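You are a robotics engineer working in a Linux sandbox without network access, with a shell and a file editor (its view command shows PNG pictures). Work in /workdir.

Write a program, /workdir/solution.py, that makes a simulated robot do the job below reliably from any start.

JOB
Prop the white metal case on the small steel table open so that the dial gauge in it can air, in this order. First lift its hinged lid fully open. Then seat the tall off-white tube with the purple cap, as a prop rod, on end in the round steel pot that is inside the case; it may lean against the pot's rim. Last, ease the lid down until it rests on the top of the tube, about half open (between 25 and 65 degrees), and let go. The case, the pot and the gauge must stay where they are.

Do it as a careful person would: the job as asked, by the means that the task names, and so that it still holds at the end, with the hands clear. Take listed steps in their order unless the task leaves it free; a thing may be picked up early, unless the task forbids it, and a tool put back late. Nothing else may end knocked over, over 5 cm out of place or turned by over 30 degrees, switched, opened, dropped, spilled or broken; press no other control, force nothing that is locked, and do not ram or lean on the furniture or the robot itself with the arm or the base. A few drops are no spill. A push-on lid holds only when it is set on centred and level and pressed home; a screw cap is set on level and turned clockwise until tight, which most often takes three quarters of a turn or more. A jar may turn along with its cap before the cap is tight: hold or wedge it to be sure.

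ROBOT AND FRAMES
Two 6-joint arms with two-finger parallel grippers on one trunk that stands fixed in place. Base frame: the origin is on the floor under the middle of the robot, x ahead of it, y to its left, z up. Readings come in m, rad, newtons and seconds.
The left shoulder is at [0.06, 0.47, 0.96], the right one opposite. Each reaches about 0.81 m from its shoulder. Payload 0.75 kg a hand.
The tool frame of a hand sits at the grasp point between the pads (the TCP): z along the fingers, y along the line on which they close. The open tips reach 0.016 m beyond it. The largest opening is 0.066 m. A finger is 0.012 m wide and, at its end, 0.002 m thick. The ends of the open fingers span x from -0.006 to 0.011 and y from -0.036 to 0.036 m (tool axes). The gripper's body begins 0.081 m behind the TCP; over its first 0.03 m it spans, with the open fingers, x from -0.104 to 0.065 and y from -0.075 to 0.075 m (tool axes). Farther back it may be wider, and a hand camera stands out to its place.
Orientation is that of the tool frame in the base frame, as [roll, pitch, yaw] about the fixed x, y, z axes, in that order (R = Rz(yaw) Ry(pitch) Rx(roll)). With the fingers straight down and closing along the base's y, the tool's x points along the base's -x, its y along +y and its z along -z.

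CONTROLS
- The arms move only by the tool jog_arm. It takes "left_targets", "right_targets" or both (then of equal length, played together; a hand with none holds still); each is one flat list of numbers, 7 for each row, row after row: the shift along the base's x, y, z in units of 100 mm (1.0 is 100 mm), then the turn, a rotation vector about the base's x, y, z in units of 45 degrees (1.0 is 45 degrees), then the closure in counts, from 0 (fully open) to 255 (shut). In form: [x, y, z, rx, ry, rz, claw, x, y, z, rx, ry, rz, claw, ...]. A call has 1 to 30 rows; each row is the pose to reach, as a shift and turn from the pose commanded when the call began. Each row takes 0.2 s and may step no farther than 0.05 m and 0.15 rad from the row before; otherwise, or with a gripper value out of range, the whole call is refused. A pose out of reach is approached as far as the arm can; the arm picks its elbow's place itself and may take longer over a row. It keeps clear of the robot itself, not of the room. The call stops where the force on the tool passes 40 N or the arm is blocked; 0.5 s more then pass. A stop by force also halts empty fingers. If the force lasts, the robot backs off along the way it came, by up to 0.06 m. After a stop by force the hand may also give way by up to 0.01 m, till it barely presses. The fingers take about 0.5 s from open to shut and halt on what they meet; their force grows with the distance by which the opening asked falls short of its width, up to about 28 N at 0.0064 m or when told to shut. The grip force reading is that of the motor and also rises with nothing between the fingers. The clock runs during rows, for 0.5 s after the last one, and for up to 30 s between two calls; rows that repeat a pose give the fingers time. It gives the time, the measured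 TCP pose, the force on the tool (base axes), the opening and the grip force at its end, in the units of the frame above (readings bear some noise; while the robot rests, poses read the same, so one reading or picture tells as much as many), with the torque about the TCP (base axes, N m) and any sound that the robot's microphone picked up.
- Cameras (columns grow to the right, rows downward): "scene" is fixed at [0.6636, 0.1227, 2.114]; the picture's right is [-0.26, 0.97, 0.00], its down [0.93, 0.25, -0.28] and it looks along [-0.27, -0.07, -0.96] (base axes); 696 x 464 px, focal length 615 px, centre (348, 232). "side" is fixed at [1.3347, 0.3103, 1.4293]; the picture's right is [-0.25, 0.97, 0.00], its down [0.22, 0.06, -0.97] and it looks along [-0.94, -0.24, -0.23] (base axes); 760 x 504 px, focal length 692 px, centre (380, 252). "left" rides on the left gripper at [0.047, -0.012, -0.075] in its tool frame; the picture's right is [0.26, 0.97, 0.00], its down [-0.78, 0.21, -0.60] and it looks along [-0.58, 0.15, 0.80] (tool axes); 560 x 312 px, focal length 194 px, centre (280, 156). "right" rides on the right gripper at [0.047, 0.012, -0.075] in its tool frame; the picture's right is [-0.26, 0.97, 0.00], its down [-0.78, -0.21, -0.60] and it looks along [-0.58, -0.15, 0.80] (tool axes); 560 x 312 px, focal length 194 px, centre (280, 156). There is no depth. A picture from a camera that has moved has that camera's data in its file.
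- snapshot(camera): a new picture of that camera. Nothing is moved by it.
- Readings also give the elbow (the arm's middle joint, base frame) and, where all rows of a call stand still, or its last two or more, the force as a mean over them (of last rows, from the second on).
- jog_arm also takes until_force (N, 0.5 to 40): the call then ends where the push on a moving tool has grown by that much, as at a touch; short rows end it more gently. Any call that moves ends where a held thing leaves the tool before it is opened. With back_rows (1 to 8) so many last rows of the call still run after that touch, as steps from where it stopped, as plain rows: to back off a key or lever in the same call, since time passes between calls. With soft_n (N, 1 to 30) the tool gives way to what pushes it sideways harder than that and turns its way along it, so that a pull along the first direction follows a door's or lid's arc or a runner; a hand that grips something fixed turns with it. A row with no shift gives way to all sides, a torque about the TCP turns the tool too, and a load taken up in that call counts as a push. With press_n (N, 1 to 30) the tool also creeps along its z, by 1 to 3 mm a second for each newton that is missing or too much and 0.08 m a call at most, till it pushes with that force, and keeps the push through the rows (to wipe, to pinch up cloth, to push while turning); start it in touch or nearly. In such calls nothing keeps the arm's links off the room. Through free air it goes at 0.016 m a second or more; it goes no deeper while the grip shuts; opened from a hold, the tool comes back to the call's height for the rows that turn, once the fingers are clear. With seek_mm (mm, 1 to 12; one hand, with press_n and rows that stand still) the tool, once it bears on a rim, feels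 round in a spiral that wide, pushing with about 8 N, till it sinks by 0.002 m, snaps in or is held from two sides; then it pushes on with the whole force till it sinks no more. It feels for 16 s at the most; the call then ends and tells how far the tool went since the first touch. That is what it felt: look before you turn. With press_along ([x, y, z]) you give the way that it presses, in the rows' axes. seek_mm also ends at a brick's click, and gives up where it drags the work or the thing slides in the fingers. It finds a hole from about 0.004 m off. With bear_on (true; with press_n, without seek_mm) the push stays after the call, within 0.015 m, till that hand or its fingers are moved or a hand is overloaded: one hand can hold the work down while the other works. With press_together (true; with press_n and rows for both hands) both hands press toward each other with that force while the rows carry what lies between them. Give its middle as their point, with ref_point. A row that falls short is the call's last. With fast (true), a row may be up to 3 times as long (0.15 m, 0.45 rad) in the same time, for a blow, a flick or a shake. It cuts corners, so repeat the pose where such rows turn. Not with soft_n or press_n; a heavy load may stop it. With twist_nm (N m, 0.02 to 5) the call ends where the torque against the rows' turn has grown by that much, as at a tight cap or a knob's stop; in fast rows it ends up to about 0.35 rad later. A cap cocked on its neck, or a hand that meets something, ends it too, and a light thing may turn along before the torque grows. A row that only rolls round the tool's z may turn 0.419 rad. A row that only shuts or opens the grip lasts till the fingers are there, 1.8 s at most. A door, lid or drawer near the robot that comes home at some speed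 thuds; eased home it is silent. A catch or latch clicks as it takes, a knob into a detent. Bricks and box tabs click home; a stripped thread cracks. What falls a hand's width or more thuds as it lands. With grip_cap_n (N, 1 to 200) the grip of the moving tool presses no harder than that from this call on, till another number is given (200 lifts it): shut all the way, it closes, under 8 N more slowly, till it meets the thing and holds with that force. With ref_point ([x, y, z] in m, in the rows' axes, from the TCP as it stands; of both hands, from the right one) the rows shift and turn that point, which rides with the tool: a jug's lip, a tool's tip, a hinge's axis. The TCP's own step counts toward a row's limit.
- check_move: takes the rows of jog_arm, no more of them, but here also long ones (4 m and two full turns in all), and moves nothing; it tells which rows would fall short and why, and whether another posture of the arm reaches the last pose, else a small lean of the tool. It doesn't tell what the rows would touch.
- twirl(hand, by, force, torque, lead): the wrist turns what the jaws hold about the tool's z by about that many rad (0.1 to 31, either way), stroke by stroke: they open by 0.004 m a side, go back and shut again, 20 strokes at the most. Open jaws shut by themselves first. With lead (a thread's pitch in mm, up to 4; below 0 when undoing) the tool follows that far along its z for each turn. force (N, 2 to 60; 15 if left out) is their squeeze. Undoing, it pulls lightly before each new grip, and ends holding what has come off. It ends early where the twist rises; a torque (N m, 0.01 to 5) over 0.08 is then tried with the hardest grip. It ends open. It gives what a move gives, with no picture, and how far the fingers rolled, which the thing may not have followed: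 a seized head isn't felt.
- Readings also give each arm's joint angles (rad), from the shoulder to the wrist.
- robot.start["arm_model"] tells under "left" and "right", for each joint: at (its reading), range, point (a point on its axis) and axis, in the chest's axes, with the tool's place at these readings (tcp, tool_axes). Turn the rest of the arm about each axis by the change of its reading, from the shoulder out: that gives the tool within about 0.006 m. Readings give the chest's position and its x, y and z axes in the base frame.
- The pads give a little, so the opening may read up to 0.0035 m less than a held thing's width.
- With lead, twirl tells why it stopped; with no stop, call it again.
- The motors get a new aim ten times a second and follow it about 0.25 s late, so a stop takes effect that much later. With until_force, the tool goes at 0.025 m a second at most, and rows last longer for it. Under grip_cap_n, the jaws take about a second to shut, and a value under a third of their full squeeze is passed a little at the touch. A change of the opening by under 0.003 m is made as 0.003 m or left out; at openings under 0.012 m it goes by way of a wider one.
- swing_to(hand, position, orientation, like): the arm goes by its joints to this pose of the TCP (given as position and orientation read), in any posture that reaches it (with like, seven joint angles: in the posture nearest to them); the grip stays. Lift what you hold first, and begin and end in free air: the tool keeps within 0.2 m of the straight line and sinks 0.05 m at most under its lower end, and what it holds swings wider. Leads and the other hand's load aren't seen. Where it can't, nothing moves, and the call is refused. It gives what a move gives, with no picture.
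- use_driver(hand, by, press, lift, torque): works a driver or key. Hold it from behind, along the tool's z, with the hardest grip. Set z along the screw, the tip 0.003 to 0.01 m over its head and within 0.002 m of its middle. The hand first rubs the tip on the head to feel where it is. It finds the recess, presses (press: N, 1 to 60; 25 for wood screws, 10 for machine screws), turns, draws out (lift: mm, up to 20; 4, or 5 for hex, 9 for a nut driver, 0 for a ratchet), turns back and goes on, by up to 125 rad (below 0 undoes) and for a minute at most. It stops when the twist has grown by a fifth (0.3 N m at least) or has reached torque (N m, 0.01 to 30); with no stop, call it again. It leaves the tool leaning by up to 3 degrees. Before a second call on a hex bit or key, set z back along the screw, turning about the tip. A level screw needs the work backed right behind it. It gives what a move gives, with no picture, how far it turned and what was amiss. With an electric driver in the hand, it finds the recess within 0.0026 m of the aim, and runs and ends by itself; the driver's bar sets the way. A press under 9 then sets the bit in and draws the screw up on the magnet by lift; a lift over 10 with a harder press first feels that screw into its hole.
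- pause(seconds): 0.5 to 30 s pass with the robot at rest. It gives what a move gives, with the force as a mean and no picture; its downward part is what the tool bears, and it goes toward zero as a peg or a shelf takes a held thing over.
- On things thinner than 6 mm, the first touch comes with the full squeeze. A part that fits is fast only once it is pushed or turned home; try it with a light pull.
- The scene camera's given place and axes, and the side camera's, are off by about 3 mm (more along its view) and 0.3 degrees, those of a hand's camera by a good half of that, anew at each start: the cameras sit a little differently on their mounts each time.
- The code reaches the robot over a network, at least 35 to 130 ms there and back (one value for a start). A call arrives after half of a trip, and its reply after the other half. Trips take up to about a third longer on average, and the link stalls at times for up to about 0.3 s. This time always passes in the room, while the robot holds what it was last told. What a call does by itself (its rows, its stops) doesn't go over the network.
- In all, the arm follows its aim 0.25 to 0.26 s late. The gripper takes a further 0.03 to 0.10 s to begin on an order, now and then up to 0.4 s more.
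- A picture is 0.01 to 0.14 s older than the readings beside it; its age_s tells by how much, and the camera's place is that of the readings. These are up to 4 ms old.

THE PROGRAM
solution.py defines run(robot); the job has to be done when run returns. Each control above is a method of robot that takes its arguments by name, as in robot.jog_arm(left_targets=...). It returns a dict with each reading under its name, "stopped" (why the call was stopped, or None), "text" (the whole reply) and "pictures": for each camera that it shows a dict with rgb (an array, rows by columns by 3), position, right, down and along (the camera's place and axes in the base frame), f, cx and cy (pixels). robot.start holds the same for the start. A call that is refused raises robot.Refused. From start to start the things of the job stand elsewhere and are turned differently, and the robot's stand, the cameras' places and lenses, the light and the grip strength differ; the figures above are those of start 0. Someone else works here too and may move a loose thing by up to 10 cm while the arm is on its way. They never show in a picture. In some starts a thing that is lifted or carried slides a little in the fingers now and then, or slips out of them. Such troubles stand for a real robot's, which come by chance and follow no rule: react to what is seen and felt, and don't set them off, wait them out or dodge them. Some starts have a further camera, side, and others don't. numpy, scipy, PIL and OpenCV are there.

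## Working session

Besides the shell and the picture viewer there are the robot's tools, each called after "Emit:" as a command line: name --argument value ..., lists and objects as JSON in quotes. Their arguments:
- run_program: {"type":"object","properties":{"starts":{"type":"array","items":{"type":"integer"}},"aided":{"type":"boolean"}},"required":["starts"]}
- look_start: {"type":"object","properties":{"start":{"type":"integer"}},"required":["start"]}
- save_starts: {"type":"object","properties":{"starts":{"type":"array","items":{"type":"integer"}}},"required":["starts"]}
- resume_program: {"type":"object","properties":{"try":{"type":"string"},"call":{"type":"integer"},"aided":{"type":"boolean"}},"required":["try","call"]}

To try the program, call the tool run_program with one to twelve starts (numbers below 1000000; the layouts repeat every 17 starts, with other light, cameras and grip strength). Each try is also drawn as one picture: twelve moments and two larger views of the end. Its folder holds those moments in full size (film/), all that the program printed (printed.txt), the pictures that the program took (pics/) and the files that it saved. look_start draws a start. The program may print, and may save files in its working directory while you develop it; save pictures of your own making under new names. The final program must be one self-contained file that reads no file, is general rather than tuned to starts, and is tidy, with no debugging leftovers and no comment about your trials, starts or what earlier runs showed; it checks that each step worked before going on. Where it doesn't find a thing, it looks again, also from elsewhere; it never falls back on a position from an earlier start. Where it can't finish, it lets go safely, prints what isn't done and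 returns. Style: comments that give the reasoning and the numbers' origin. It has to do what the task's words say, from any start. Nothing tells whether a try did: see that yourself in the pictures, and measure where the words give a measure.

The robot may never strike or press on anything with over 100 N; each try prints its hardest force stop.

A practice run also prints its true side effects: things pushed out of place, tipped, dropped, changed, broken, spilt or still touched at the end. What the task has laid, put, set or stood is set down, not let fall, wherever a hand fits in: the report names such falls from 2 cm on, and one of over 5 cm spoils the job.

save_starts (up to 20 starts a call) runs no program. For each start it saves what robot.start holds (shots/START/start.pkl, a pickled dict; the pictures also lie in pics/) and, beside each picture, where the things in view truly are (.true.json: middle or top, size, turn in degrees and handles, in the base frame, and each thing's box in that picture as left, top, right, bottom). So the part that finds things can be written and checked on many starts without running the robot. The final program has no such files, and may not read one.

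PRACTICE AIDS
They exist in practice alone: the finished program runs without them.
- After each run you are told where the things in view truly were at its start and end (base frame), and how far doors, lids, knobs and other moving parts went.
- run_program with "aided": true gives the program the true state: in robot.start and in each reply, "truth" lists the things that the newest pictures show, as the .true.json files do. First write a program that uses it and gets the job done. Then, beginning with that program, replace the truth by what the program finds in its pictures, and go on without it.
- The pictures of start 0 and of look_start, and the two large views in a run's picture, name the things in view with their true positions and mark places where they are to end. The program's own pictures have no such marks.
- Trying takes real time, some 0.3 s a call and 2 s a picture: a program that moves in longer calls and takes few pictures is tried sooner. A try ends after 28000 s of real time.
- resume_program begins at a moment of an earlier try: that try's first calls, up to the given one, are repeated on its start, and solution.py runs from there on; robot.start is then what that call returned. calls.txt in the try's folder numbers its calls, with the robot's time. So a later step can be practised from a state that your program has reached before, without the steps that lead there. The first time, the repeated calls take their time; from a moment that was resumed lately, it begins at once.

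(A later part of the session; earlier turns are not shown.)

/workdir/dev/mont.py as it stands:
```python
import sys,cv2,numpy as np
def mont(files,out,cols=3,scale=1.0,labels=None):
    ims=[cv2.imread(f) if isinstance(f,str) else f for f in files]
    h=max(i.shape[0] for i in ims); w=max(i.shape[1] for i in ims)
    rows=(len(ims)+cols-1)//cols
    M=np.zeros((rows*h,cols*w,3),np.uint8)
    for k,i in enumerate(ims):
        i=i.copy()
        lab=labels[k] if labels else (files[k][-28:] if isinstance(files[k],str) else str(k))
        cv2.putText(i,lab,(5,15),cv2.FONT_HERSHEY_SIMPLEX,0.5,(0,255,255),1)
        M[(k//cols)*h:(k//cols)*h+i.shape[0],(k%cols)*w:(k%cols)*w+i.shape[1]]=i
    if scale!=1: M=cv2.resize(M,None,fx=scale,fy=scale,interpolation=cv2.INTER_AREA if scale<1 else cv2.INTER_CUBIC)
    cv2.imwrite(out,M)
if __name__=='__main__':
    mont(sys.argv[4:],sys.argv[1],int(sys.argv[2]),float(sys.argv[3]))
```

View /workdir/dev/m3.png

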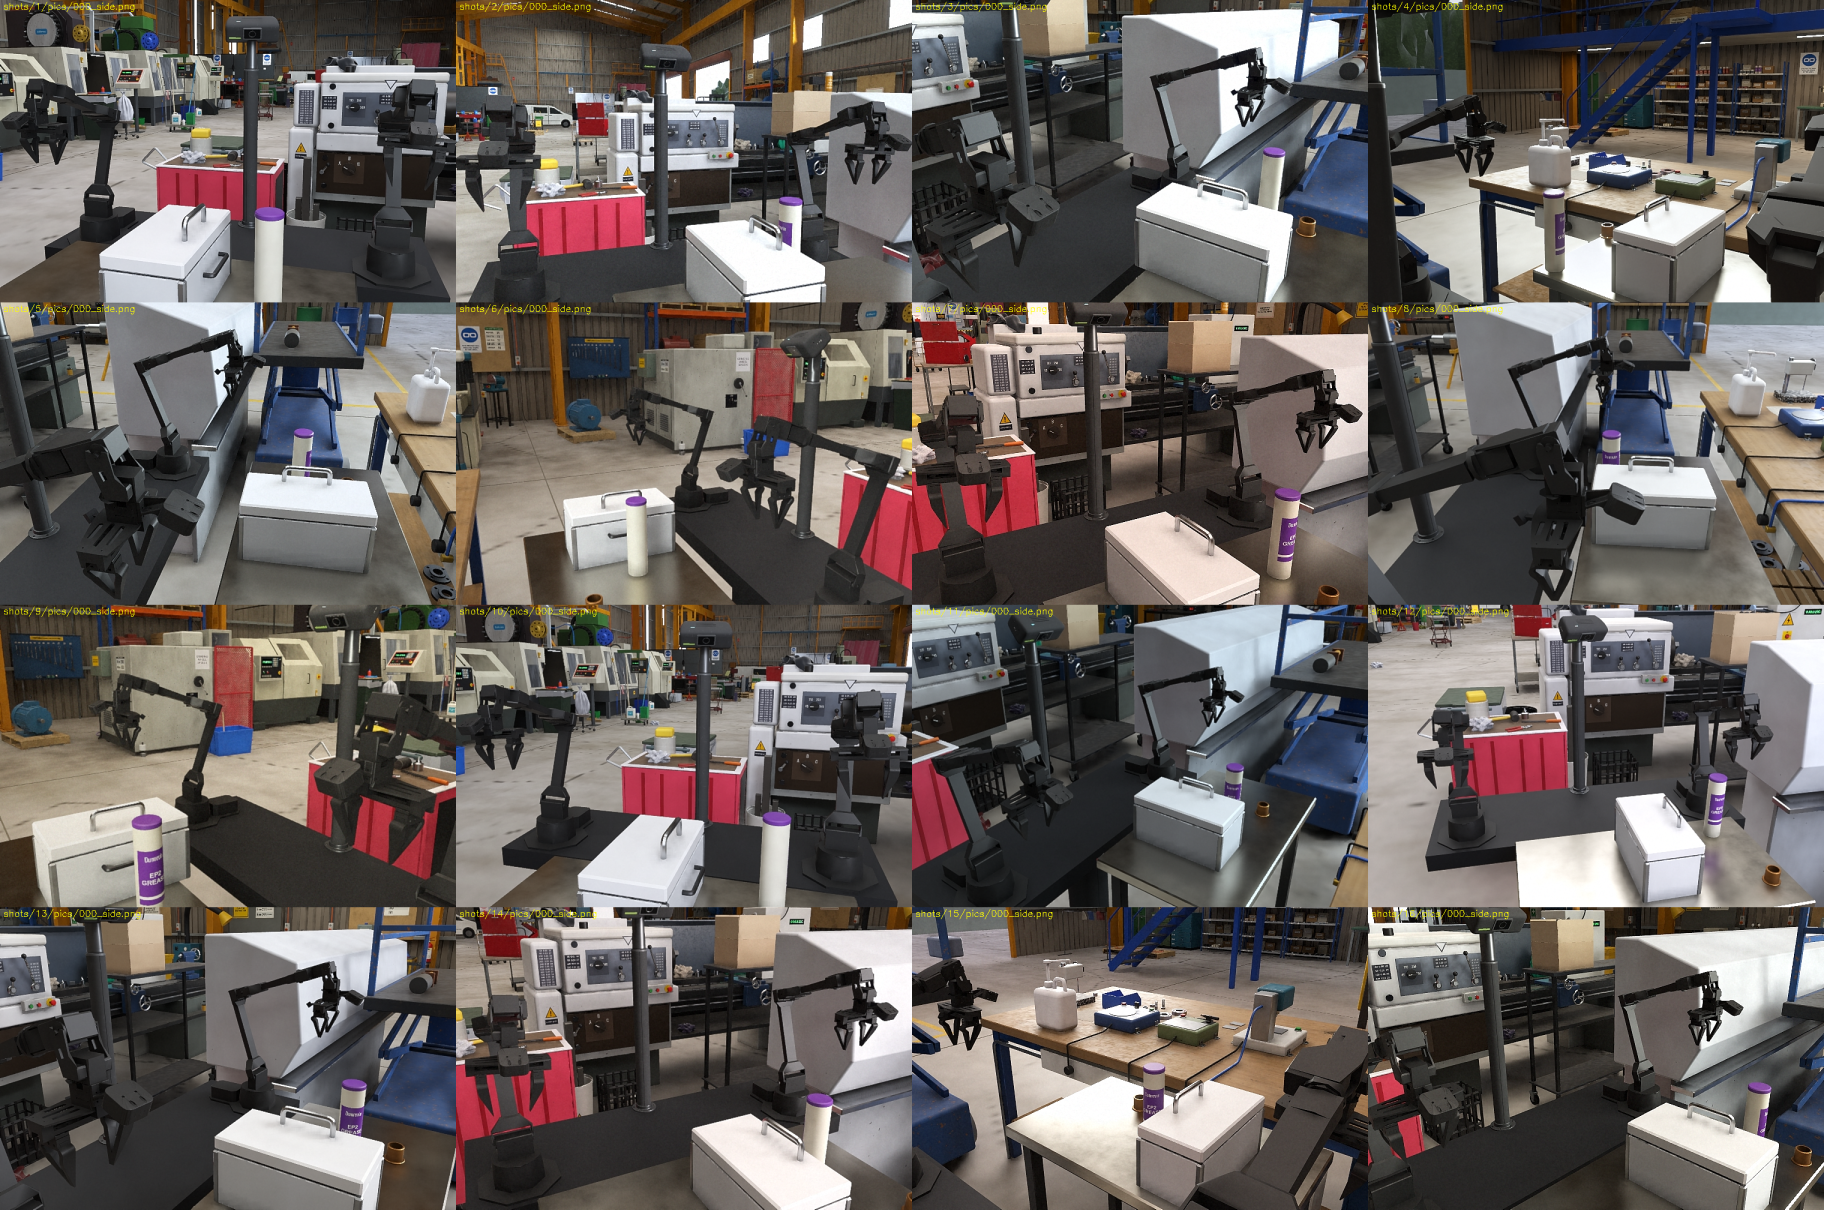

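```bash
cd /workdir; ls; python3 -c "
import cv2
a=cv2.imread('shots/9/pics/000_side.png')[290:504,30:330]
b=cv2.imread('shots/1/pics/000_side.png')[310:504,150:500]
c=cv2.imread('shots/5/pics/000_side.png')[250:470,380:650]
d=cv2.imread('shots/15/pics/000_side.png')[250:504,330:630]
import sys; sys.path.insert(0,'dev')
from mont import mont
mont([a,b,c,d],'dev/m1.png',2,2.2)
"
```

```text
dev
pics
shots
start0
```

View /workdir/dev/m1.png

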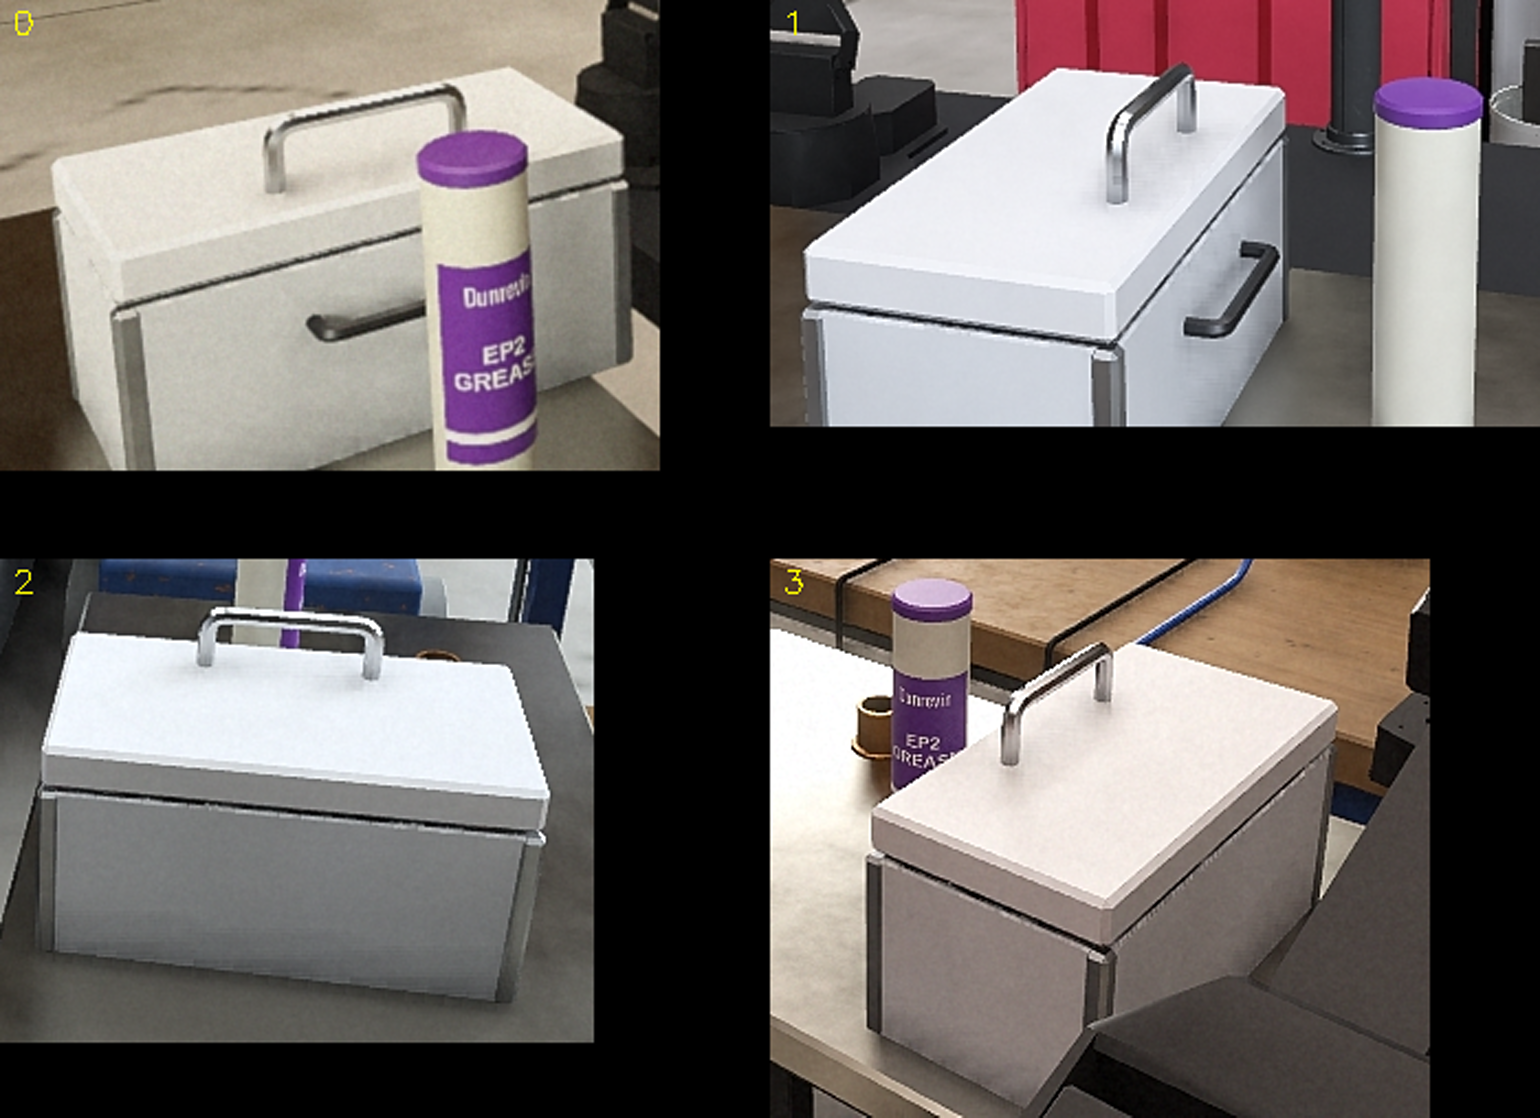

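```bash
cd /workdir; cat > dev/base.py <<'E'
import numpy as np, cv2, pickle
from scipy.spatial.transform import Rotation as Rot
def rv(v): return Rot.from_rotvec(np.asarray(v,float)).as_matrix()
def logr(R): return Rot.from_matrix(R).as_rotvec()
def Rx(a): return rv([a,0,0])
def Ry(a): return rv([0,a,0])
def Rz(a): return rv([0,0,a])
def unit(v): v=np.asarray(v,float); return v/np.linalg.norm(v)
D=np.pi/180
class Kin:
    def __init__(s,start,side):
        m=start['arm_model'][side]; s.m=m
        P=np.array(m['point'])+np.array(start['chest position']); tcp=np.array(m['tcp'])+np.array(start['chest position'])
        s.S=P[1]; up=P[3]-P[1]; fo=P[5]-P[3]
        s.L1,s.L2,s.L3=np.linalg.norm(up),np.linalg.norm(fo),np.linalg.norm(tcp-P[5])
        e1=np.arctan2(up[2],up[0]); e2=np.arctan2(fo[2],fo[0])
        s.o1=m['at'][1]+e1; s.o3=m['at'][3]-(e1-e2)
        s.sg=np.sign(m['axis'][0][2]); s.rng=np.array(m['range'])
    def fk(s,q):
        yaw=s.sg*q[0]; e1=s.o1-q[1]; e2=e1-(q[3]-s.o3)
        A=Rz(yaw); E=s.S+A@Ry(-e1)@[s.L1,0,0]; F=A@Ry(-e2); W=E+F@[s.L2,0,0]
        R=F@Rx(s.sg*q[4])@Ry(q[5])@Rx(s.sg*q[6])@Ry(np.pi/2)
        return W+s.L3*R[:,2],R,E,W
    def ik(s,p,R):
        W=p-s.L3*R[:,2]-s.S; d=np.linalg.norm(W)
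        if d>=s.L1+s.L2: return [],d
        yaw=np.arctan2(W[1],W[0]); el=np.arctan2(W[2],np.hypot(W[0],W[1]))
        e1=el+np.arccos((s.L1**2+d*d-s.L2**2)/(2*s.L1*d)); e2=el-np.arccos((s.L2**2+d*d-s.L1**2)/(2*s.L2*d))
        M=(Rz(yaw)@Ry(-e2)).T@R@Ry(-np.pi/2)
        out=[]
        for sb in (1,-1):
            b=sb*np.arccos(np.clip(M[0,0],-1,1)); a=np.arctan2(sb*M[1,0],-sb*M[2,0]); c=np.arctan2(sb*M[0,1],sb*M[0,2])
            out.append(np.array([s.sg*yaw,s.o1-e1,0,e1-e2+s.o3,s.sg*a,b,s.sg*c]))
        return out,d
E
cat > dev/t1.py <<'E'
import sys; sys.path.insert(0,'dev')
from base import *
import json
np.set_printoptions(precision=3,suppress=True,linewidth=150)
s=pickle.load(open('shots/0/start.pkl','rb'))
for side in('left','right'):
    k=Kin(s,side); p,R,E,W=k.fk(s[side+'_joint angles']); print(p,R,k.ik(p,R),k.L1,k.L2,k.L3,k.o1,k.o3)
k=Kin(s,'right')
def Rh(g,d,flip=False):
    z=np.array([np.sin(d),np.cos(d)*np.sin(g),-np.cos(d)*np.cos(g)]); y=np.array([0,np.cos(g),np.sin(g)])*(-1 if flip else 1)
    return np.c_[np.cross(y,z),y,z]
for i in range(17):
    t=json.load(open(f'shots/{i}/pics/000_scene.true.json'))['things']
    h=np.array(t[0]['handles'][0])+[-0.03,0,0]
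    res=[]
    for d in (0,15,30,40):
        for g in range(0,91,2):
            q,dist=k.ik(h,Rh(g*D,d*D))
            if dist<0.595: res.append((d,g)); break
    print(i,h,res,q[0])
E
python3 dev/t1.py
```

```text
[0.3   0.47  1.158] [[-1.    -0.003 -0.009]
 [-0.003  1.     0.002]
 [ 0.009  0.002 -1.   ]] ([array([-0.   , -0.337,  0.   ,  1.587, -0.002,  1.901,  0.002]), array([-0.   , -0.337,  0.   ,  1.587,  3.14 , -1.901, -3.14 ])], np.float64(0.46513762404315234)) 0.30583793093728573 0.30006860882138275 0.19970663484221046 1.375011050138386 0.19573334872025994
[ 0.3   -0.47   1.158] [[-1.     0.001 -0.007]
 [ 0.001  1.    -0.002]
 [ 0.007 -0.002 -1.   ]] ([array([ 0.002, -0.337,  0.   ,  1.585, -0.002,  1.901,  0.002]), array([ 0.002, -0.337,  0.   ,  1.585,  3.14 , -1.901, -3.14 ])], np.float64(0.4655434580688781)) 0.3058238872292352 0.3000686754727991 0.19980513006427036 1.3750373125499258 0.19588093799280215
0 [0.512 0.045 1.115] [(0, 74), (15, 58), (30, 46), (40, 40)] [ 0.911  0.699  0.     0.598 -0.259  0.933  1.227]
1 [0.477 0.045 1.115] [(0, 62), (15, 48), (30, 38), (40, 32)] [ 0.984  0.677  0.     0.594 -0.36   1.08   1.23 ]
2 [0.43  0.046 1.115] [(0, 50), (15, 38), (30, 30), (40, 24)] [ 1.082  0.647  0.     0.614 -0.464  1.228  1.245]
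3 [0.375 0.045 1.115] [(0, 38), (15, 30), (30, 22), (40, 16)] [ 1.195  0.622  0.     0.634 -0.558  1.387  1.259]
4 [ 0.43  -0.054  1.115] [(0, 28), (15, 16), (30, 0), (40, 0)] [ 1.045  0.469  0.     0.875 -0.596  1.428  1.019]
5 [ 0.53  -0.007  1.115] [(0, 68), (15, 50), (30, 38), (40, 28)] [ 0.853  0.676  0.     0.577 -0.281  1.106  1.057]
6 [0.48  0.062 1.115] [(0, 68), (15, 54), (30, 44), (40, 38)] [ 0.983  0.695  0.     0.595 -0.334  0.986  1.289]
7 [ 0.43  -0.083  1.115] [(0, 22), (15, 8), (30, 0), (40, 0)] [ 1.013  0.355  0.     1.057 -0.592  1.354  1.031]
8 [0.43  0.017 1.115] [(0, 42), (15, 32), (30, 22), (40, 14)] [ 1.078  0.644  0.     0.59  -0.51   1.375  1.129]
9 [ 0.475 -0.005  1.115] [(0, 50), (15, 36), (30, 24), (40, 16)] [ 0.975  0.64   0.     0.601 -0.444  1.3    1.064]
10 [0.48  0.089 1.115] [(0, 76), (15, 60), (30, 52), (40, 48)] [ 0.991  0.706  0.     0.636 -0.318  0.808  1.409]
11 [0.43  0.03  1.115] [(0, 46), (15, 36), (30, 26), (40, 18)] [ 1.081  0.655  0.     0.58  -0.489  1.326  1.172]
12 [0.461 0.145 1.115] [(15, 74), (30, 66), (40, 64)] [ 1.052  0.786  0.     0.609 -0.417  0.566  1.704]
13 [ 0.43  -0.059  1.115] [(0, 26), (15, 14), (30, 0), (40, 0)] [ 1.04   0.448  0.     0.91  -0.596  1.414  1.022]
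14 [ 0.526 -0.005  1.115] [(0, 66), (15, 50), (30, 36), (40, 28)] [ 0.862  0.667  0.     0.594 -0.288  1.101  1.068]
15 [ 0.48  -0.123  1.115] [(0, 28), (15, 10), (30, 0), (40, 0)] [ 0.872  0.342  0.     1.077 -0.541  1.274  0.913]
16 [0.513 0.095 1.115] [(15, 72), (30, 62), (40, 58)] [ 0.93   0.753  0.     0.624 -0.218  0.627  1.424]
```

```bash
cd /workdir; cat > dev/lib.py <<'E'
np.set_printoptions(precision=4,suppress=True,linewidth=170)
LOG=[]
class Arm:
    def __init__(s,robot,side):
        s.robot=robot; s.side=side; s.k=Kin(robot.start,side); s.read(robot.start); s.cp=s.p.copy(); s.cR=s.R.copy(); s.claw=0
    def read(s,r):
        s.r=r; n=s.side
        s.p=np.array(r[n+'_position']); s.R=Rot.from_euler('xyz',r[n+'_orientation']).as_matrix()
        s.F=np.array(r[n+'_force']); s.T=np.array(r[n+'_wrist_torque']); s.gap=r[n+'_finger_gap']; s.q=np.array(r[n+'_joint angles']); s.gf=r[n+'_gripper_force']
    def show(s,tag=''):
        print(tag,s.side,'t',s.r['time'],'p',s.p,'dp',(s.p-s.cp)*1000,'dR',logr(s.R@s.cR.T)/D,'F',s.F,'T',s.T,'gap',s.gap,s.gf,'q',s.q,s.r['stopped'],list(s.r.get('pictures',{})))
    def path(s,poses,claw=None,**kw):
        if claw is not None: s.claw=claw
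        for i in range(0,len(poses),30):
            rows=[]
            for p,R in poses[i:i+30]:
                rows+=list((p-s.cp)*10)+list(logr(R@s.cR.T)/(np.pi/4))+[s.claw]
            r=s.robot.jog_arm(**{s.side+'_targets':[float(x) for x in rows]},**kw); s.read(r)
            s.cp,s.cR=poses[i:i+30][-1]
            if r['stopped']:
                print('STOP',r['text']); s.cp,s.cR=s.p.copy(),s.R.copy(); break
        return r
    def move(s,p,R=None,claw=None,step=0.03,turn=0.12,hold=0,**kw):
        R=s.cR if R is None else R; p=np.array(p,float)
        w=logr(R@s.cR.T); n=int(max(1,np.ceil(np.linalg.norm(p-s.cp)/step),np.ceil(np.linalg.norm(w)/turn)))
        return s.path([(s.cp+(p-s.cp)*k/n,rv(w*k/n)@s.cR) for k in range(1,n+1)]+[(p,R)]*hold,claw,**kw)
    def swing(s,p,R,like=None):
        kw={} if like is None else {'like':[float(x) for x in like]}
        r=s.robot.swing_to(hand=s.side,position=[float(x) for x in p],orientation=[float(x) for x in Rot.from_matrix(R).as_euler('xyz')],**kw)
        s.read(r); s.cp,s.cR=np.array(p,float),R; return r
def Rh(g,d,flip=False):
    z=np.array([np.sin(d),np.cos(d)*np.sin(g),-np.cos(d)*np.cos(g)]); y=np.array([0,np.cos(g),np.sin(g)])*(-1 if flip else 1)
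    return np.c_[np.cross(y,z),y,z]
def Rs(yaw,pitch,up=True):
    z=np.array([np.cos(yaw)*np.cos(pitch),np.sin(yaw)*np.cos(pitch),-np.sin(pitch)]); y=np.array([-np.sin(yaw),np.cos(yaw),0])*(-1 if up else 1)
    return np.c_[np.cross(y,z),y,z]
def truth(r,name):
    t=r.get('truth'); t=t['things'] if isinstance(t,dict) else t
    for x in t or []:
        if x['name']==name: return x
def snap(robot,cam,tag=None):
    r=robot.snapshot(camera=cam); LOG.append((tag,cam,r)); pickle.dump(LOG,open('log.pkl','wb')); return r
E
cat > dev/e1.py <<'E'
def run(robot):
    L=Arm(robot,'left'); R=Arm(robot,'right')
    print(robot.start.get('truth'))
    lid=truth(robot.start,'gauge case lid'); h=np.array(lid['handles'][0])+[-0.02,0,0]; piv=np.array(lid['pivot']); piv[0]=h[0]
    # photograph the right gripper with the left camera
    r=R.move([0.35,-0.3,1.3]); R.show(); print(r['text'],r.keys())
    R.move([0.38,-0.08,1.32],Rh(70*D,20*D)); R.show()
    L.move([0.40,0.3,1.35]); L.show()
    Rl=Rs(-70*D,0,False)
    L.move([0.36,0.12,1.32],Rs(-80*D,25*D,False)); L.show()
    snap(robot,'left'); snap(robot,'side'); snap(robot,'right')
    R.move(R.cp,claw=255,hold=2); R.show()
    snap(robot,'left'); snap(robot,'side'); snap(robot,'right'); snap(robot,'scene')
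    R.move(R.cp,claw=0,hold=2)
    L.move([0.40,0.3,1.35],Rs(-40*D,70*D,False))
    G=Rh(50*D,30*D)
    for d in (0.14,0.07,0.035):
        R.move(h-d*G[:,2]+[0,0,d*0.5],G); R.show('pre'); snap(robot,'right')
    snap(robot,'side')
    R.move(h,G,claw=80,step=0.01); R.show('at'); snap(robot,'right'); snap(robot,'side')
    R.move(h,G,claw=255,hold=3); R.show('shut'); snap(robot,'right')
    prev=0
    for a in (10,25,45,65,85,100):
        R.path([(piv+Rx(t*D)@(h-piv),Rx(t*D*0.3)@G) for t in np.linspace(prev,a,int((a-prev)/3)+2)[1:]]); prev=a
        R.show('arc %d'%a); r=snap(robot,'side'); print(truth(r,'gauge case lid'),truth(r,'gauge case'))
    snap(robot,'right')
    R.move(R.cp,claw=0,hold=3); R.show('open')
    R.move(R.cp-0.08*R.cR[:,2]); R.show('back'); r=snap(robot,'scene'); print(r['truth']); snap(robot,'right')
    c=np.array(lid['centre'])
    L.move(c+[-0.04,0.12,0.17],Rs(-60*D,45*D,False)); L.show(); r=snap(robot,'left'); print(r['truth'])
    L.move(c+[-0.04,0.10,0.10],Rs(-60*D,70*D,False)); L.show(); r=snap(robot,'left'); print(r['truth']); snap(robot,'side')
E
cat dev/base.py dev/lib.py dev/e1.py > solution.py
```

```text
(no output)
```

Emit:
run_program --starts '[1]' --aided true

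```text
start 1: the program ran to its end; ended at 44 s after 48 calls; force stops 0; side effects: none; picture: runs/002_start1/film.png
truly, at the start (base frame, m): gauge case lid middle [0.507, 0.001, 1.063], turned to -0.0 degrees (shut 0.0, open 100.0); grease cartridge middle [0.511, 0.197, 1.025], turned -75.0 degrees; bronze bush middle [0.647, 0.3, 0.94], turned 90.0 degrees
truly, at the end (base frame, m): gauge case lid middle [0.515, 0.014, 1.063], turned to -0.0 degrees (shut 0.0, open 100.0); grease cartridge middle [0.511, 0.197, 1.025], turned -75.0 degrees; gauge case middle [0.515, 0.026, 0.982], turned 179.0 degrees; bronze bush middle [0.647, 0.3, 0.94], turned 90.0 degrees
truly, parts that move: gauge case lid turns from 0 (shut) to 100 (open) degrees: -0 at the start, -0 to -0 on the way, -0 at the end
  1.613  0.916 -0.363] None []
[{'name': 'gauge case lid', 'centre': [0.515, 0.014, 1.063], 'handles': [[0.516, 0.058, 1.115]], 'moves': 'turns', 'axis': [1.0, -0.02, 0.0], 'pivot': [0.513, -0.067, 1.077], 'now': -0.0, 'shut_open': [0.0, 100.0]}, {'name': 'grease cartridge', 'centre': [0.511, 0.197, 1.025], 'size': [0.052, 0.052, 0.21], 'yaw': -75.0, 'tilt': 0, 'foot_top_z': [0.92, 1.13]}, {'name': 'gauge case', 'centre': [0.515, 0.026, 0.982], 'size': [0.3, 0.185, 0.125], 'yaw': 179.0, 'tilt': 0, 'foot_top_z': [0.92, 1.045]}, {'name': 'bronze bush', 'centre': [0.647, 0.3, 0.94], 'size': [0.04, 0.04, 0.04], 'yaw': 90.0, 'tilt': 0, 'foot_top_z': [0.92, 0.96]}]
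 left t 41.7 p [0.4086 0.2249 1.1219] dp [ -58.4  103.9 -111.1] dR [-0.1465 -0.159   0.0993] F [2.6 1.5 7.4] T [ 0.25  0.31 -0.18] gap 0.0661 0.0 q [ 0.415 -0.185  0.     1.766  0.538  0.951 -0.81 ] None []
[{'name': 'gauge case lid', 'centre': [0.515, 0.014, 1.063], 'handles': [[0.516, 0.058, 1.115]], 'moves': 'turns', 'axis': [1.0, -0.02, 0.0], 'pivot': [0.513, -0.067, 1.077], 'now': -0.0, 'shut_open': [0.0, 100.0]}, {'name': 'grease cartridge', 'centre': [0.511, 0.197, 1.025], 'size': [0.052, 0.052, 0.21], 'yaw': -75.0, 'tilt': 0, 'foot_top_z': [0.92, 1.13]}, {'name': 'oil pot', 'centre': [0.443, 0.032, 0.966], 'size': [0.098, 0.093, 0.08], 'yaw': 89.0, 'tilt': 0, 'foot_top_z': [0.926, 1.006]}, {'name': 'gauge case', 'centre': [0.515, 0.026, 0.982], 'size': [0.3, 0.185, 0.125], 'yaw': 179.0, 'tilt': 0, 'foot_top_z': [0.92, 1.045]}, {'name': 'bronze bush', 'centre': [0.647, 0.3, 0.94], 'size': [0.04, 0.04, 0.04], 'yaw': 90.0, 'tilt': 0, 'foot_top_z': [0.92, 0.96]}]
 left t 43.5 p [0.4077 0.2054 1.0466] dp [ -59.3  104.4 -116.4] dR [-0.4313  0.4088 -0.0019] F [-12.    8.   -8.4] T [-0.32 -0.31  0.05] gap 0.0661 0.0 q [ 0.574  0.056  0.     1.59   0.18   1.19  -0.513] None []
[{'name': 'gauge case lid', 'centre': [0.515, 0.014, 1.063], 'handles': [[0.516, 0.058, 1.115]], 'moves': 'turns', 'axis': [1.0, -0.02, 0.0], 'pivot': [0.513, -0.067, 1.077], 'now': -0.0, 'shut_open': [0.0, 100.0]}, {'name': 'grease cartridge', 'centre': [0.511, 0.197, 1.025], 'size': [0.052, 0.052, 0.21], 'yaw': -75.0, 'tilt': 0, 'foot_top_z': [0.92, 1.13]}, {'name': 'gauge case', 'centre': [0.515, 0.026, 0.982], 'size': [0.3, 0.185, 0.125], 'yaw': 179.0, 'tilt': 0, 'foot_top_z': [0.92, 1.045]}, {'name': 'bronze bush', 'centre': [0.647, 0.3, 0.94], 'size': [0.04, 0.04, 0.04], 'yaw': 90.0, 'tilt': 0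, 'foot_top_z': [0.92, 0.96]}]
```

```bash
cd /workdir; ls runs/002_start1 runs/002_start1/pics | head -70; grep -v "^\[{" runs/002_start1/printed.txt | cut -c1-260 | head -80; head -20 runs/002_start1/calls.txt | cut -c1-200
```

```text
runs/002_start1:
calls.txt
film
film.png
log.pkl
pics
printed.txt
solution.py

runs/002_start1/pics:
000_left.json
000_left.png
000_right.json
000_right.png
000_scene.json
000_scene.png
000_side.json
000_side.png
006_left.json
006_left.png
007_side.json
007_side.png
008_right.json
008_right.png
011_left.json
011_left.png
012_side.json
012_side.png
013_right.json
013_right.png
014_scene.json
014_scene.png
019_right.json
019_right.png
021_right.json
021_right.png
023_right.json
023_right.png
024_side.json
024_side.png
026_right.json
026_right.png
027_side.json
027_side.png
030_right.json
030_right.png
032_side.json
032_side.png
034_side.json
034_side.png
037_side.json
037_side.png
039_side.json
039_side.png
041_side.json
041_side.png
044_side.json
044_side.png
045_right.json
045_right.png
048_scene.json
048_scene.png
049_right.json
049_right.png
051_left.json
051_left.png
053_left.json
053_left.png
054_side.json
054_side.png
 right t 1.7 p [ 0.3305 -0.3721  1.2391] dp [-19.5 -72.1 -60.9] dR [-0.1127 -0.7451  0.1142] F [-10.4  -4.6 -16.6] T [ 0.14 -0.39  0.06] gap 0.0661 0.1 q [ 0.353 -0.054  0.     0.998 -0.009  2.19   0.344] None []
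time: 1.7
left_position: [0.3006, 0.4704, 1.1574]
left_orientation: [-3.14, -0.009, 3.14]
left_force: [0.5, 0.8, 1.9]
left_wrist_torque: [0.07, 0.04, 0.05]
left_finger_gap: 0.0661
left_gripper_force: 0.1
left_joint angles: [-0.002, -0.335, 0.0, 1.587, 0.002, 1.901, -0.005]
left_elbow: [0.0179, 0.4699, 1.2632]
right_position: [0.3305, -0.3721, 1.2391]
right_orientation: [-3.138, 0.01, -3.138]
right_force: [-10.4, -4.6, -16.6]
right_wrist_torque: [0.14, -0.39, 0.06]
right_finger_gap: 0.0661
right_gripper_force: 0.1
right_joint angles: [0.353, -0.054, 0.0, 0.998, -0.009, 2.19, 0.344]
right_elbow: [0.1, -0.455, 1.2631]
right hand out of reach, approached as far as the arm can: row 5 (row 5: joint 5 at its end (1 is at the shoulder); short by 0.011 m and 0.0 rad)
right joints allow a turn about the tool's z of: [2.618, -3.316]
chest position: [0.0001, -0.0, 0.9601]
chest axes: [[1.0, 0.0, 0.0], [0.0, 1.0, 0.0], [0.0, 0.0, 1.0]] dict_keys(['stopped', 'text', 'time', 'left_position', 'left_orientation', 'left_force', 'left_wrist_torque', 'left_finger_gap', 'left_gripper_force', 'left_joint angles', 'left_elbow', 'right_pos
 right t 4.5 p [ 0.3654 -0.1489  1.2498] dp [-14.6 -68.9 -70.2] dR [-1.3816  1.1651 -0.9366] F [10.7  6.   8.8] T [-0.26  0.1   0.22] gap 0.0661 0.1 q [ 0.56  -0.251  0.     1.639  0.853  0.822  0.545] None []
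 left t 6.1 p [0.3421 0.4009 1.2361] dp [ -57.9  100.9 -113.9] dR [ 0.0572 -0.2292  0.1142] F [-13.5   4.8 -18.8] T [-0.09 -0.42  0.01] gap 0.0661 0.0 q [ 0.239 -0.042  0.     0.997  0.002  2.194  0.239] None []
 left t 9.9 p [0.3034 0.2244 1.2073] dp [ -56.6  104.4 -112.7] dR [-0.2607 -0.3529  0.3494] F [1.8 2.7 7.2] T [ 0.24  0.17 -0.39] gap 0.0661 0.0 q [ 0.309 -0.45   0.     1.906  1.045  1.185 -1.246] None []
 right t 11.8 p [ 0.3651 -0.148   1.2496] dp [-14.9 -68.  -70.4] dR [-1.1312  1.0177 -0.9627] F [10.7  5.   8. ] T [-0.3   0.13  0.36] gap 0.0 23.3 q [ 0.562 -0.253  0.     1.646  0.86   0.812  0.539] None []
pre right t 17.7 p [ 0.3947 -0.1208  1.1992] dp [-22.3    -72.922  -63.7339] dR [ 0.043  -0.1954 -0.8863] F [ -9.   -8.5 -10.2] T [ 0.35 -0.23 -0.06] gap 0.0657 0.0 q [ 0.754 -0.124  0.     1.543  0.188  0.754  0.946] None []
pre right t 19.2 p [ 0.4293 -0.0744  1.1266] dp [-22.7    -72.961  -62.3669] dR [-0.1723 -0.5383 -1.0191] F [1.4 0.  6.4] T [-0.33  0.26  0.09] gap 0.0657 0.1 q [0.784 0.056 0.    1.578 0.195 0.536 0.929] None []
pre right t 20.3 p [ 0.4445 -0.0555  1.1195] dp [-25.     -77.2805 -32.4835] dR [ 2.2473 -2.744  -1.2255] F [-11.7 -14.1  11.9] T [-0.65  0.43  0.07] gap 0.0642 0.0 q [0.791 0.12  0.    1.552 0.213 0.44  0.911] None []
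at right t 22.1 p [ 0.4638 -0.0331  1.1104] dp [-23.2 -78.1  -4.6] dR [ 4.3722 -4.6187 -1.2964] F [-17.9 -20.5  23.4] T [-0.53  0.49  0.16] gap 0.0429 0.0 q [0.796 0.211 0.    1.487 0.246 0.365 0.88 ] None []
shut right t 24.0 p [ 0.4679 -0.0302  1.0921] dp [-19.1 -75.2 -22.9] dR [ 3.2524 -3.2465 -1.6247] F [-10.8 -13.5  13.9] T [ 0.55 -0.21 -0.11] gap 0.0 24.3 q [0.796 0.243 0.    1.487 0.239 0.363 0.888] None []
arc 10 right t 25.6 p [ 0.467  -0.0318  1.0915] dp [-20.     -68.3023 -44.6287] dR [ 1.994  -1.8832 -1.4768] F [11.2 11.8 15.2] T [ 0.28 -0.16 -0.06] gap 0.0 24.2 q [0.784 0.237 0.    1.501 0.34  0.356 0.82 ] None []
{'name': 'gauge case lid', 'centre': [0.515, 0.014, 1.063], 'handles': [[0.516, 0.058, 1.115]], 'moves': 'turns', 'axis': [1.0, -0.02, 0.0], 'pivot': [0.513, -0.067, 1.077], 'now': -0.0, 'shut_open': [0.0, 100.0]} {'name': 'gauge case', 'centre': [0.515, 0.026
arc 25 right t 27.5 p [ 0.4656 -0.0485  1.0907] dp [-21.4   -65.729 -73.567] dR [-0.7705  0.44   -0.4444] F [12.  12.2  4.7] T [-0.09  0.07  0.06] gap 0.0 23.8 q [0.738 0.201 0.    1.557 0.559 0.379 0.625] None []
{'name': 'gauge case lid', 'centre': [0.515, 0.014, 1.063], 'handles': [[0.516, 0.058, 1.115]], 'moves': 'turns', 'axis': [1.0, -0.02, 0.0], 'pivot': [0.513, -0.067, 1.077], 'now': -0.0, 'shut_open': [0.0, 100.0]} {'name': 'gauge case', 'centre': [0.515, 0.026
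arc 45 right t 29.6 p [ 0.4701 -0.0851  1.1117] dp [-16.9    -66.6183 -80.5584] dR [-1.5321  1.1227 -0.9222] F [12.7 10.5 -0.1] T [ 0.04 -0.3  -0.3 ] gap 0.0 23.6 q [0.646 0.113 0.    1.646 0.88  0.401 0.344] None []
{'name': 'gauge case lid', 'centre': [0.515, 0.014, 1.063], 'handles': [[0.516, 0.058, 1.115]], 'moves': 'turns', 'axis': [1.0, -0.02, 0.0], 'pivot': [0.513, -0.067, 1.077], 'now': -0.0, 'shut_open': [0.0, 100.0]} {'name': 'gauge case', 'centre': [0.515, 0.026
arc 65 right t 32.0 p [ 0.4713 -0.128   1.1278] dp [-15.7    -66.3876 -78.548 ] dR [-1.419   1.2964 -0.7167] F [14.9  9.2  1.1] T [-0.1  -0.13 -0.2 ] gap 0.0 24.1 q [0.532 0.026 0.    1.758 1.239 0.475 0.021] None []
{'name': 'gauge case lid', 'centre': [0.515, 0.014, 1.063], 'handles': [[0.516, 0.058, 1.115]], 'moves': 'turns', 'axis': [1.0, -0.02, 0.0], 'pivot': [0.513, -0.067, 1.077], 'now': -0.0, 'shut_open': [0.0, 100.0]} {'name': 'gauge case', 'centre': [0.515, 0.026
arc 85 right t 34.1 p [ 0.4722 -0.1752  1.1283] dp [-14.8    -68.2391 -76.5363] dR [-1.0243  1.4069 -0.9861] F [14.4  8.2  0.1] T [-0.22 -0.12 -0.38] gap 0.0 24.0 q [ 0.396 -0.035  0.     1.892  1.548  0.602 -0.264] None []
{'name': 'gauge case lid', 'centre': [0.515, 0.014, 1.063], 'handles': [[0.516, 0.058, 1.115]], 'moves': 'turns', 'axis': [1.0, -0.02, 0.0], 'pivot': [0.513, -0.067, 1.077], 'now': -0.0, 'shut_open': [0.0, 100.0]} {'name': 'gauge case', 'centre': [0.515, 0.026
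arc 100 right t 36.0 p [ 0.4711 -0.2086  1.1189] dp [-15.9    -69.4713 -74.6023] dR [-1.0395  1.5885 -0.9139] F [14.4  6.9  0.1] T [-0.28 -0.01 -0.36] gap 0.0 24.2 q [ 0.293 -0.054  0.     1.991  1.712  0.73  -0.424] None []
{'name': 'gauge case lid', 'centre': [0.515, 0.014, 1.063], 'handles': [[0.516, 0.058, 1.115]], 'moves': 'turns', 'axis': [1.0, -0.02, 0.0], 'pivot': [0.513, -0.067, 1.077], 'now': -0.0, 'shut_open': [0.0, 100.0]} {'name': 'gauge case', 'centre': [0.515, 0.026
open right t 38.1 p [ 0.4703 -0.2088  1.1192] dp [-16.7    -69.6713 -74.3023] dR [-0.775   1.7021 -1.0118] F [12.2  4.  -2.4] T [ 0.03 -0.01 -0.1 ] gap 0.0657 0.0 q [ 0.291 -0.056  0.     1.997  1.721  0.731 -0.429] None []
back right t 39.3 p [ 0.4314 -0.2772  1.1343] dp [-15.6    -69.8418 -71.233 ] dR [-0.3367  1.3171 -1.0831] F [14.   3.7  0.2] T [ 0.01  0.01 -0.34] gap 0.0657 0.1 q [ 0.091 -0.239  0.     2.143  1.613  0.916 -0.363] None []
 left t 41.7 p [0.4086 0.2249 1.1219] dp [ -58.4  103.9 -111.1] dR [-0.1465 -0.159   0.0993] F [2.6 1.5 7.4] T [ 0.25  0.31 -0.18] gap 0.0661 0.0 q [ 0.415 -0.185  0.     1.766  0.538  0.951 -0.81 ] None []
 left t 43.5 p [0.4077 0.2054 1.0466] dp [ -59.3  104.4 -116.4] dR [-0.4313  0.4088 -0.0019] F [-12.    8.   -8.4] T [-0.32 -0.31  0.05] gap 0.0661 0.0 q [ 0.574  0.056  0.     1.59   0.18   1.19  -0.513] None []
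1 1.7 s jog_arm
2 4.5 s jog_arm
3 6.1 s jog_arm
4 9.9 s jog_arm
5 9.9 s snapshot
6 10.1 s snapshot
7 10.2 s snapshot
8 11.8 s jog_arm
9 11.9 s snapshot
10 12.0 s snapshot
11 12.1 s snapshot
12 12.2 s snapshot
13 13.8 s jog_arm
14 16.2 s jog_arm
15 17.7 s jog_arm
16 17.8 s snapshot
17 19.2 s jog_arm
18 19.3 s snapshot
19 20.3 s jog_arm
20 20.4 s snapshot
```

View /workdir/runs/002_start1/film.png

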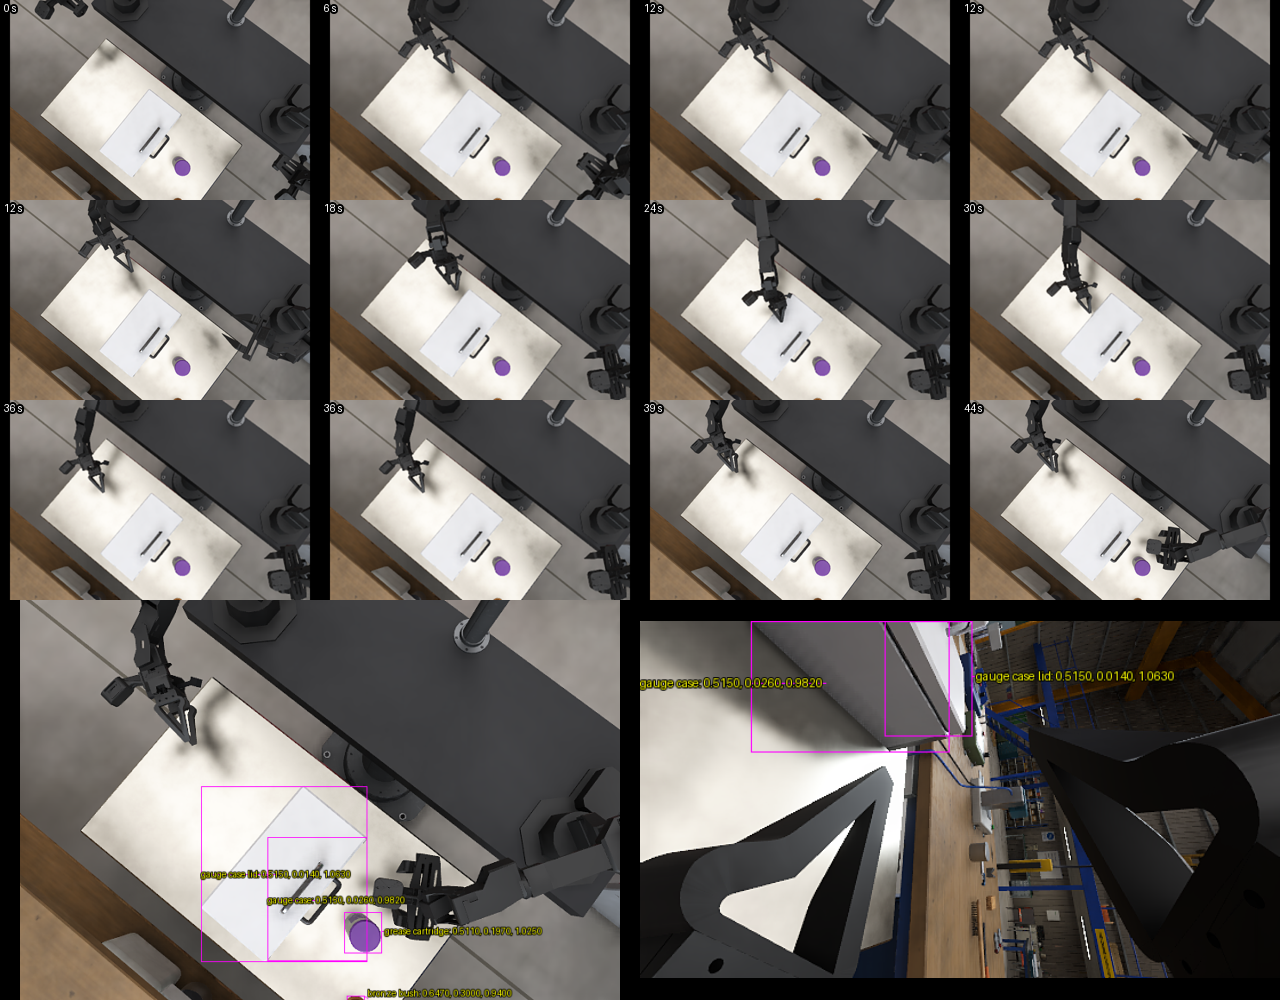

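```bash
cd /workdir; python3 -c "
import cv2,sys; sys.path.insert(0,'dev')
from mont import mont
P='runs/002_start1/pics/'
z=lambda f,b,s: cv2.resize(cv2.imread(P+f)[b[1]:b[3],b[0]:b[2]],None,fx=s,fy=s,interpolation=cv2.INTER_CUBIC)
g=lambda i:(255*(i/255.)**0.6).astype('uint8')
mont([g(cv2.imread(P+'007_side.png')),g(cv2.imread(P+'027_side.png')),cv2.imread(P+'021_right.png'),cv2.imread(P+'030_right.png')],'dev/m1.png',2,1.0)
"
```

```text
(no output)
```

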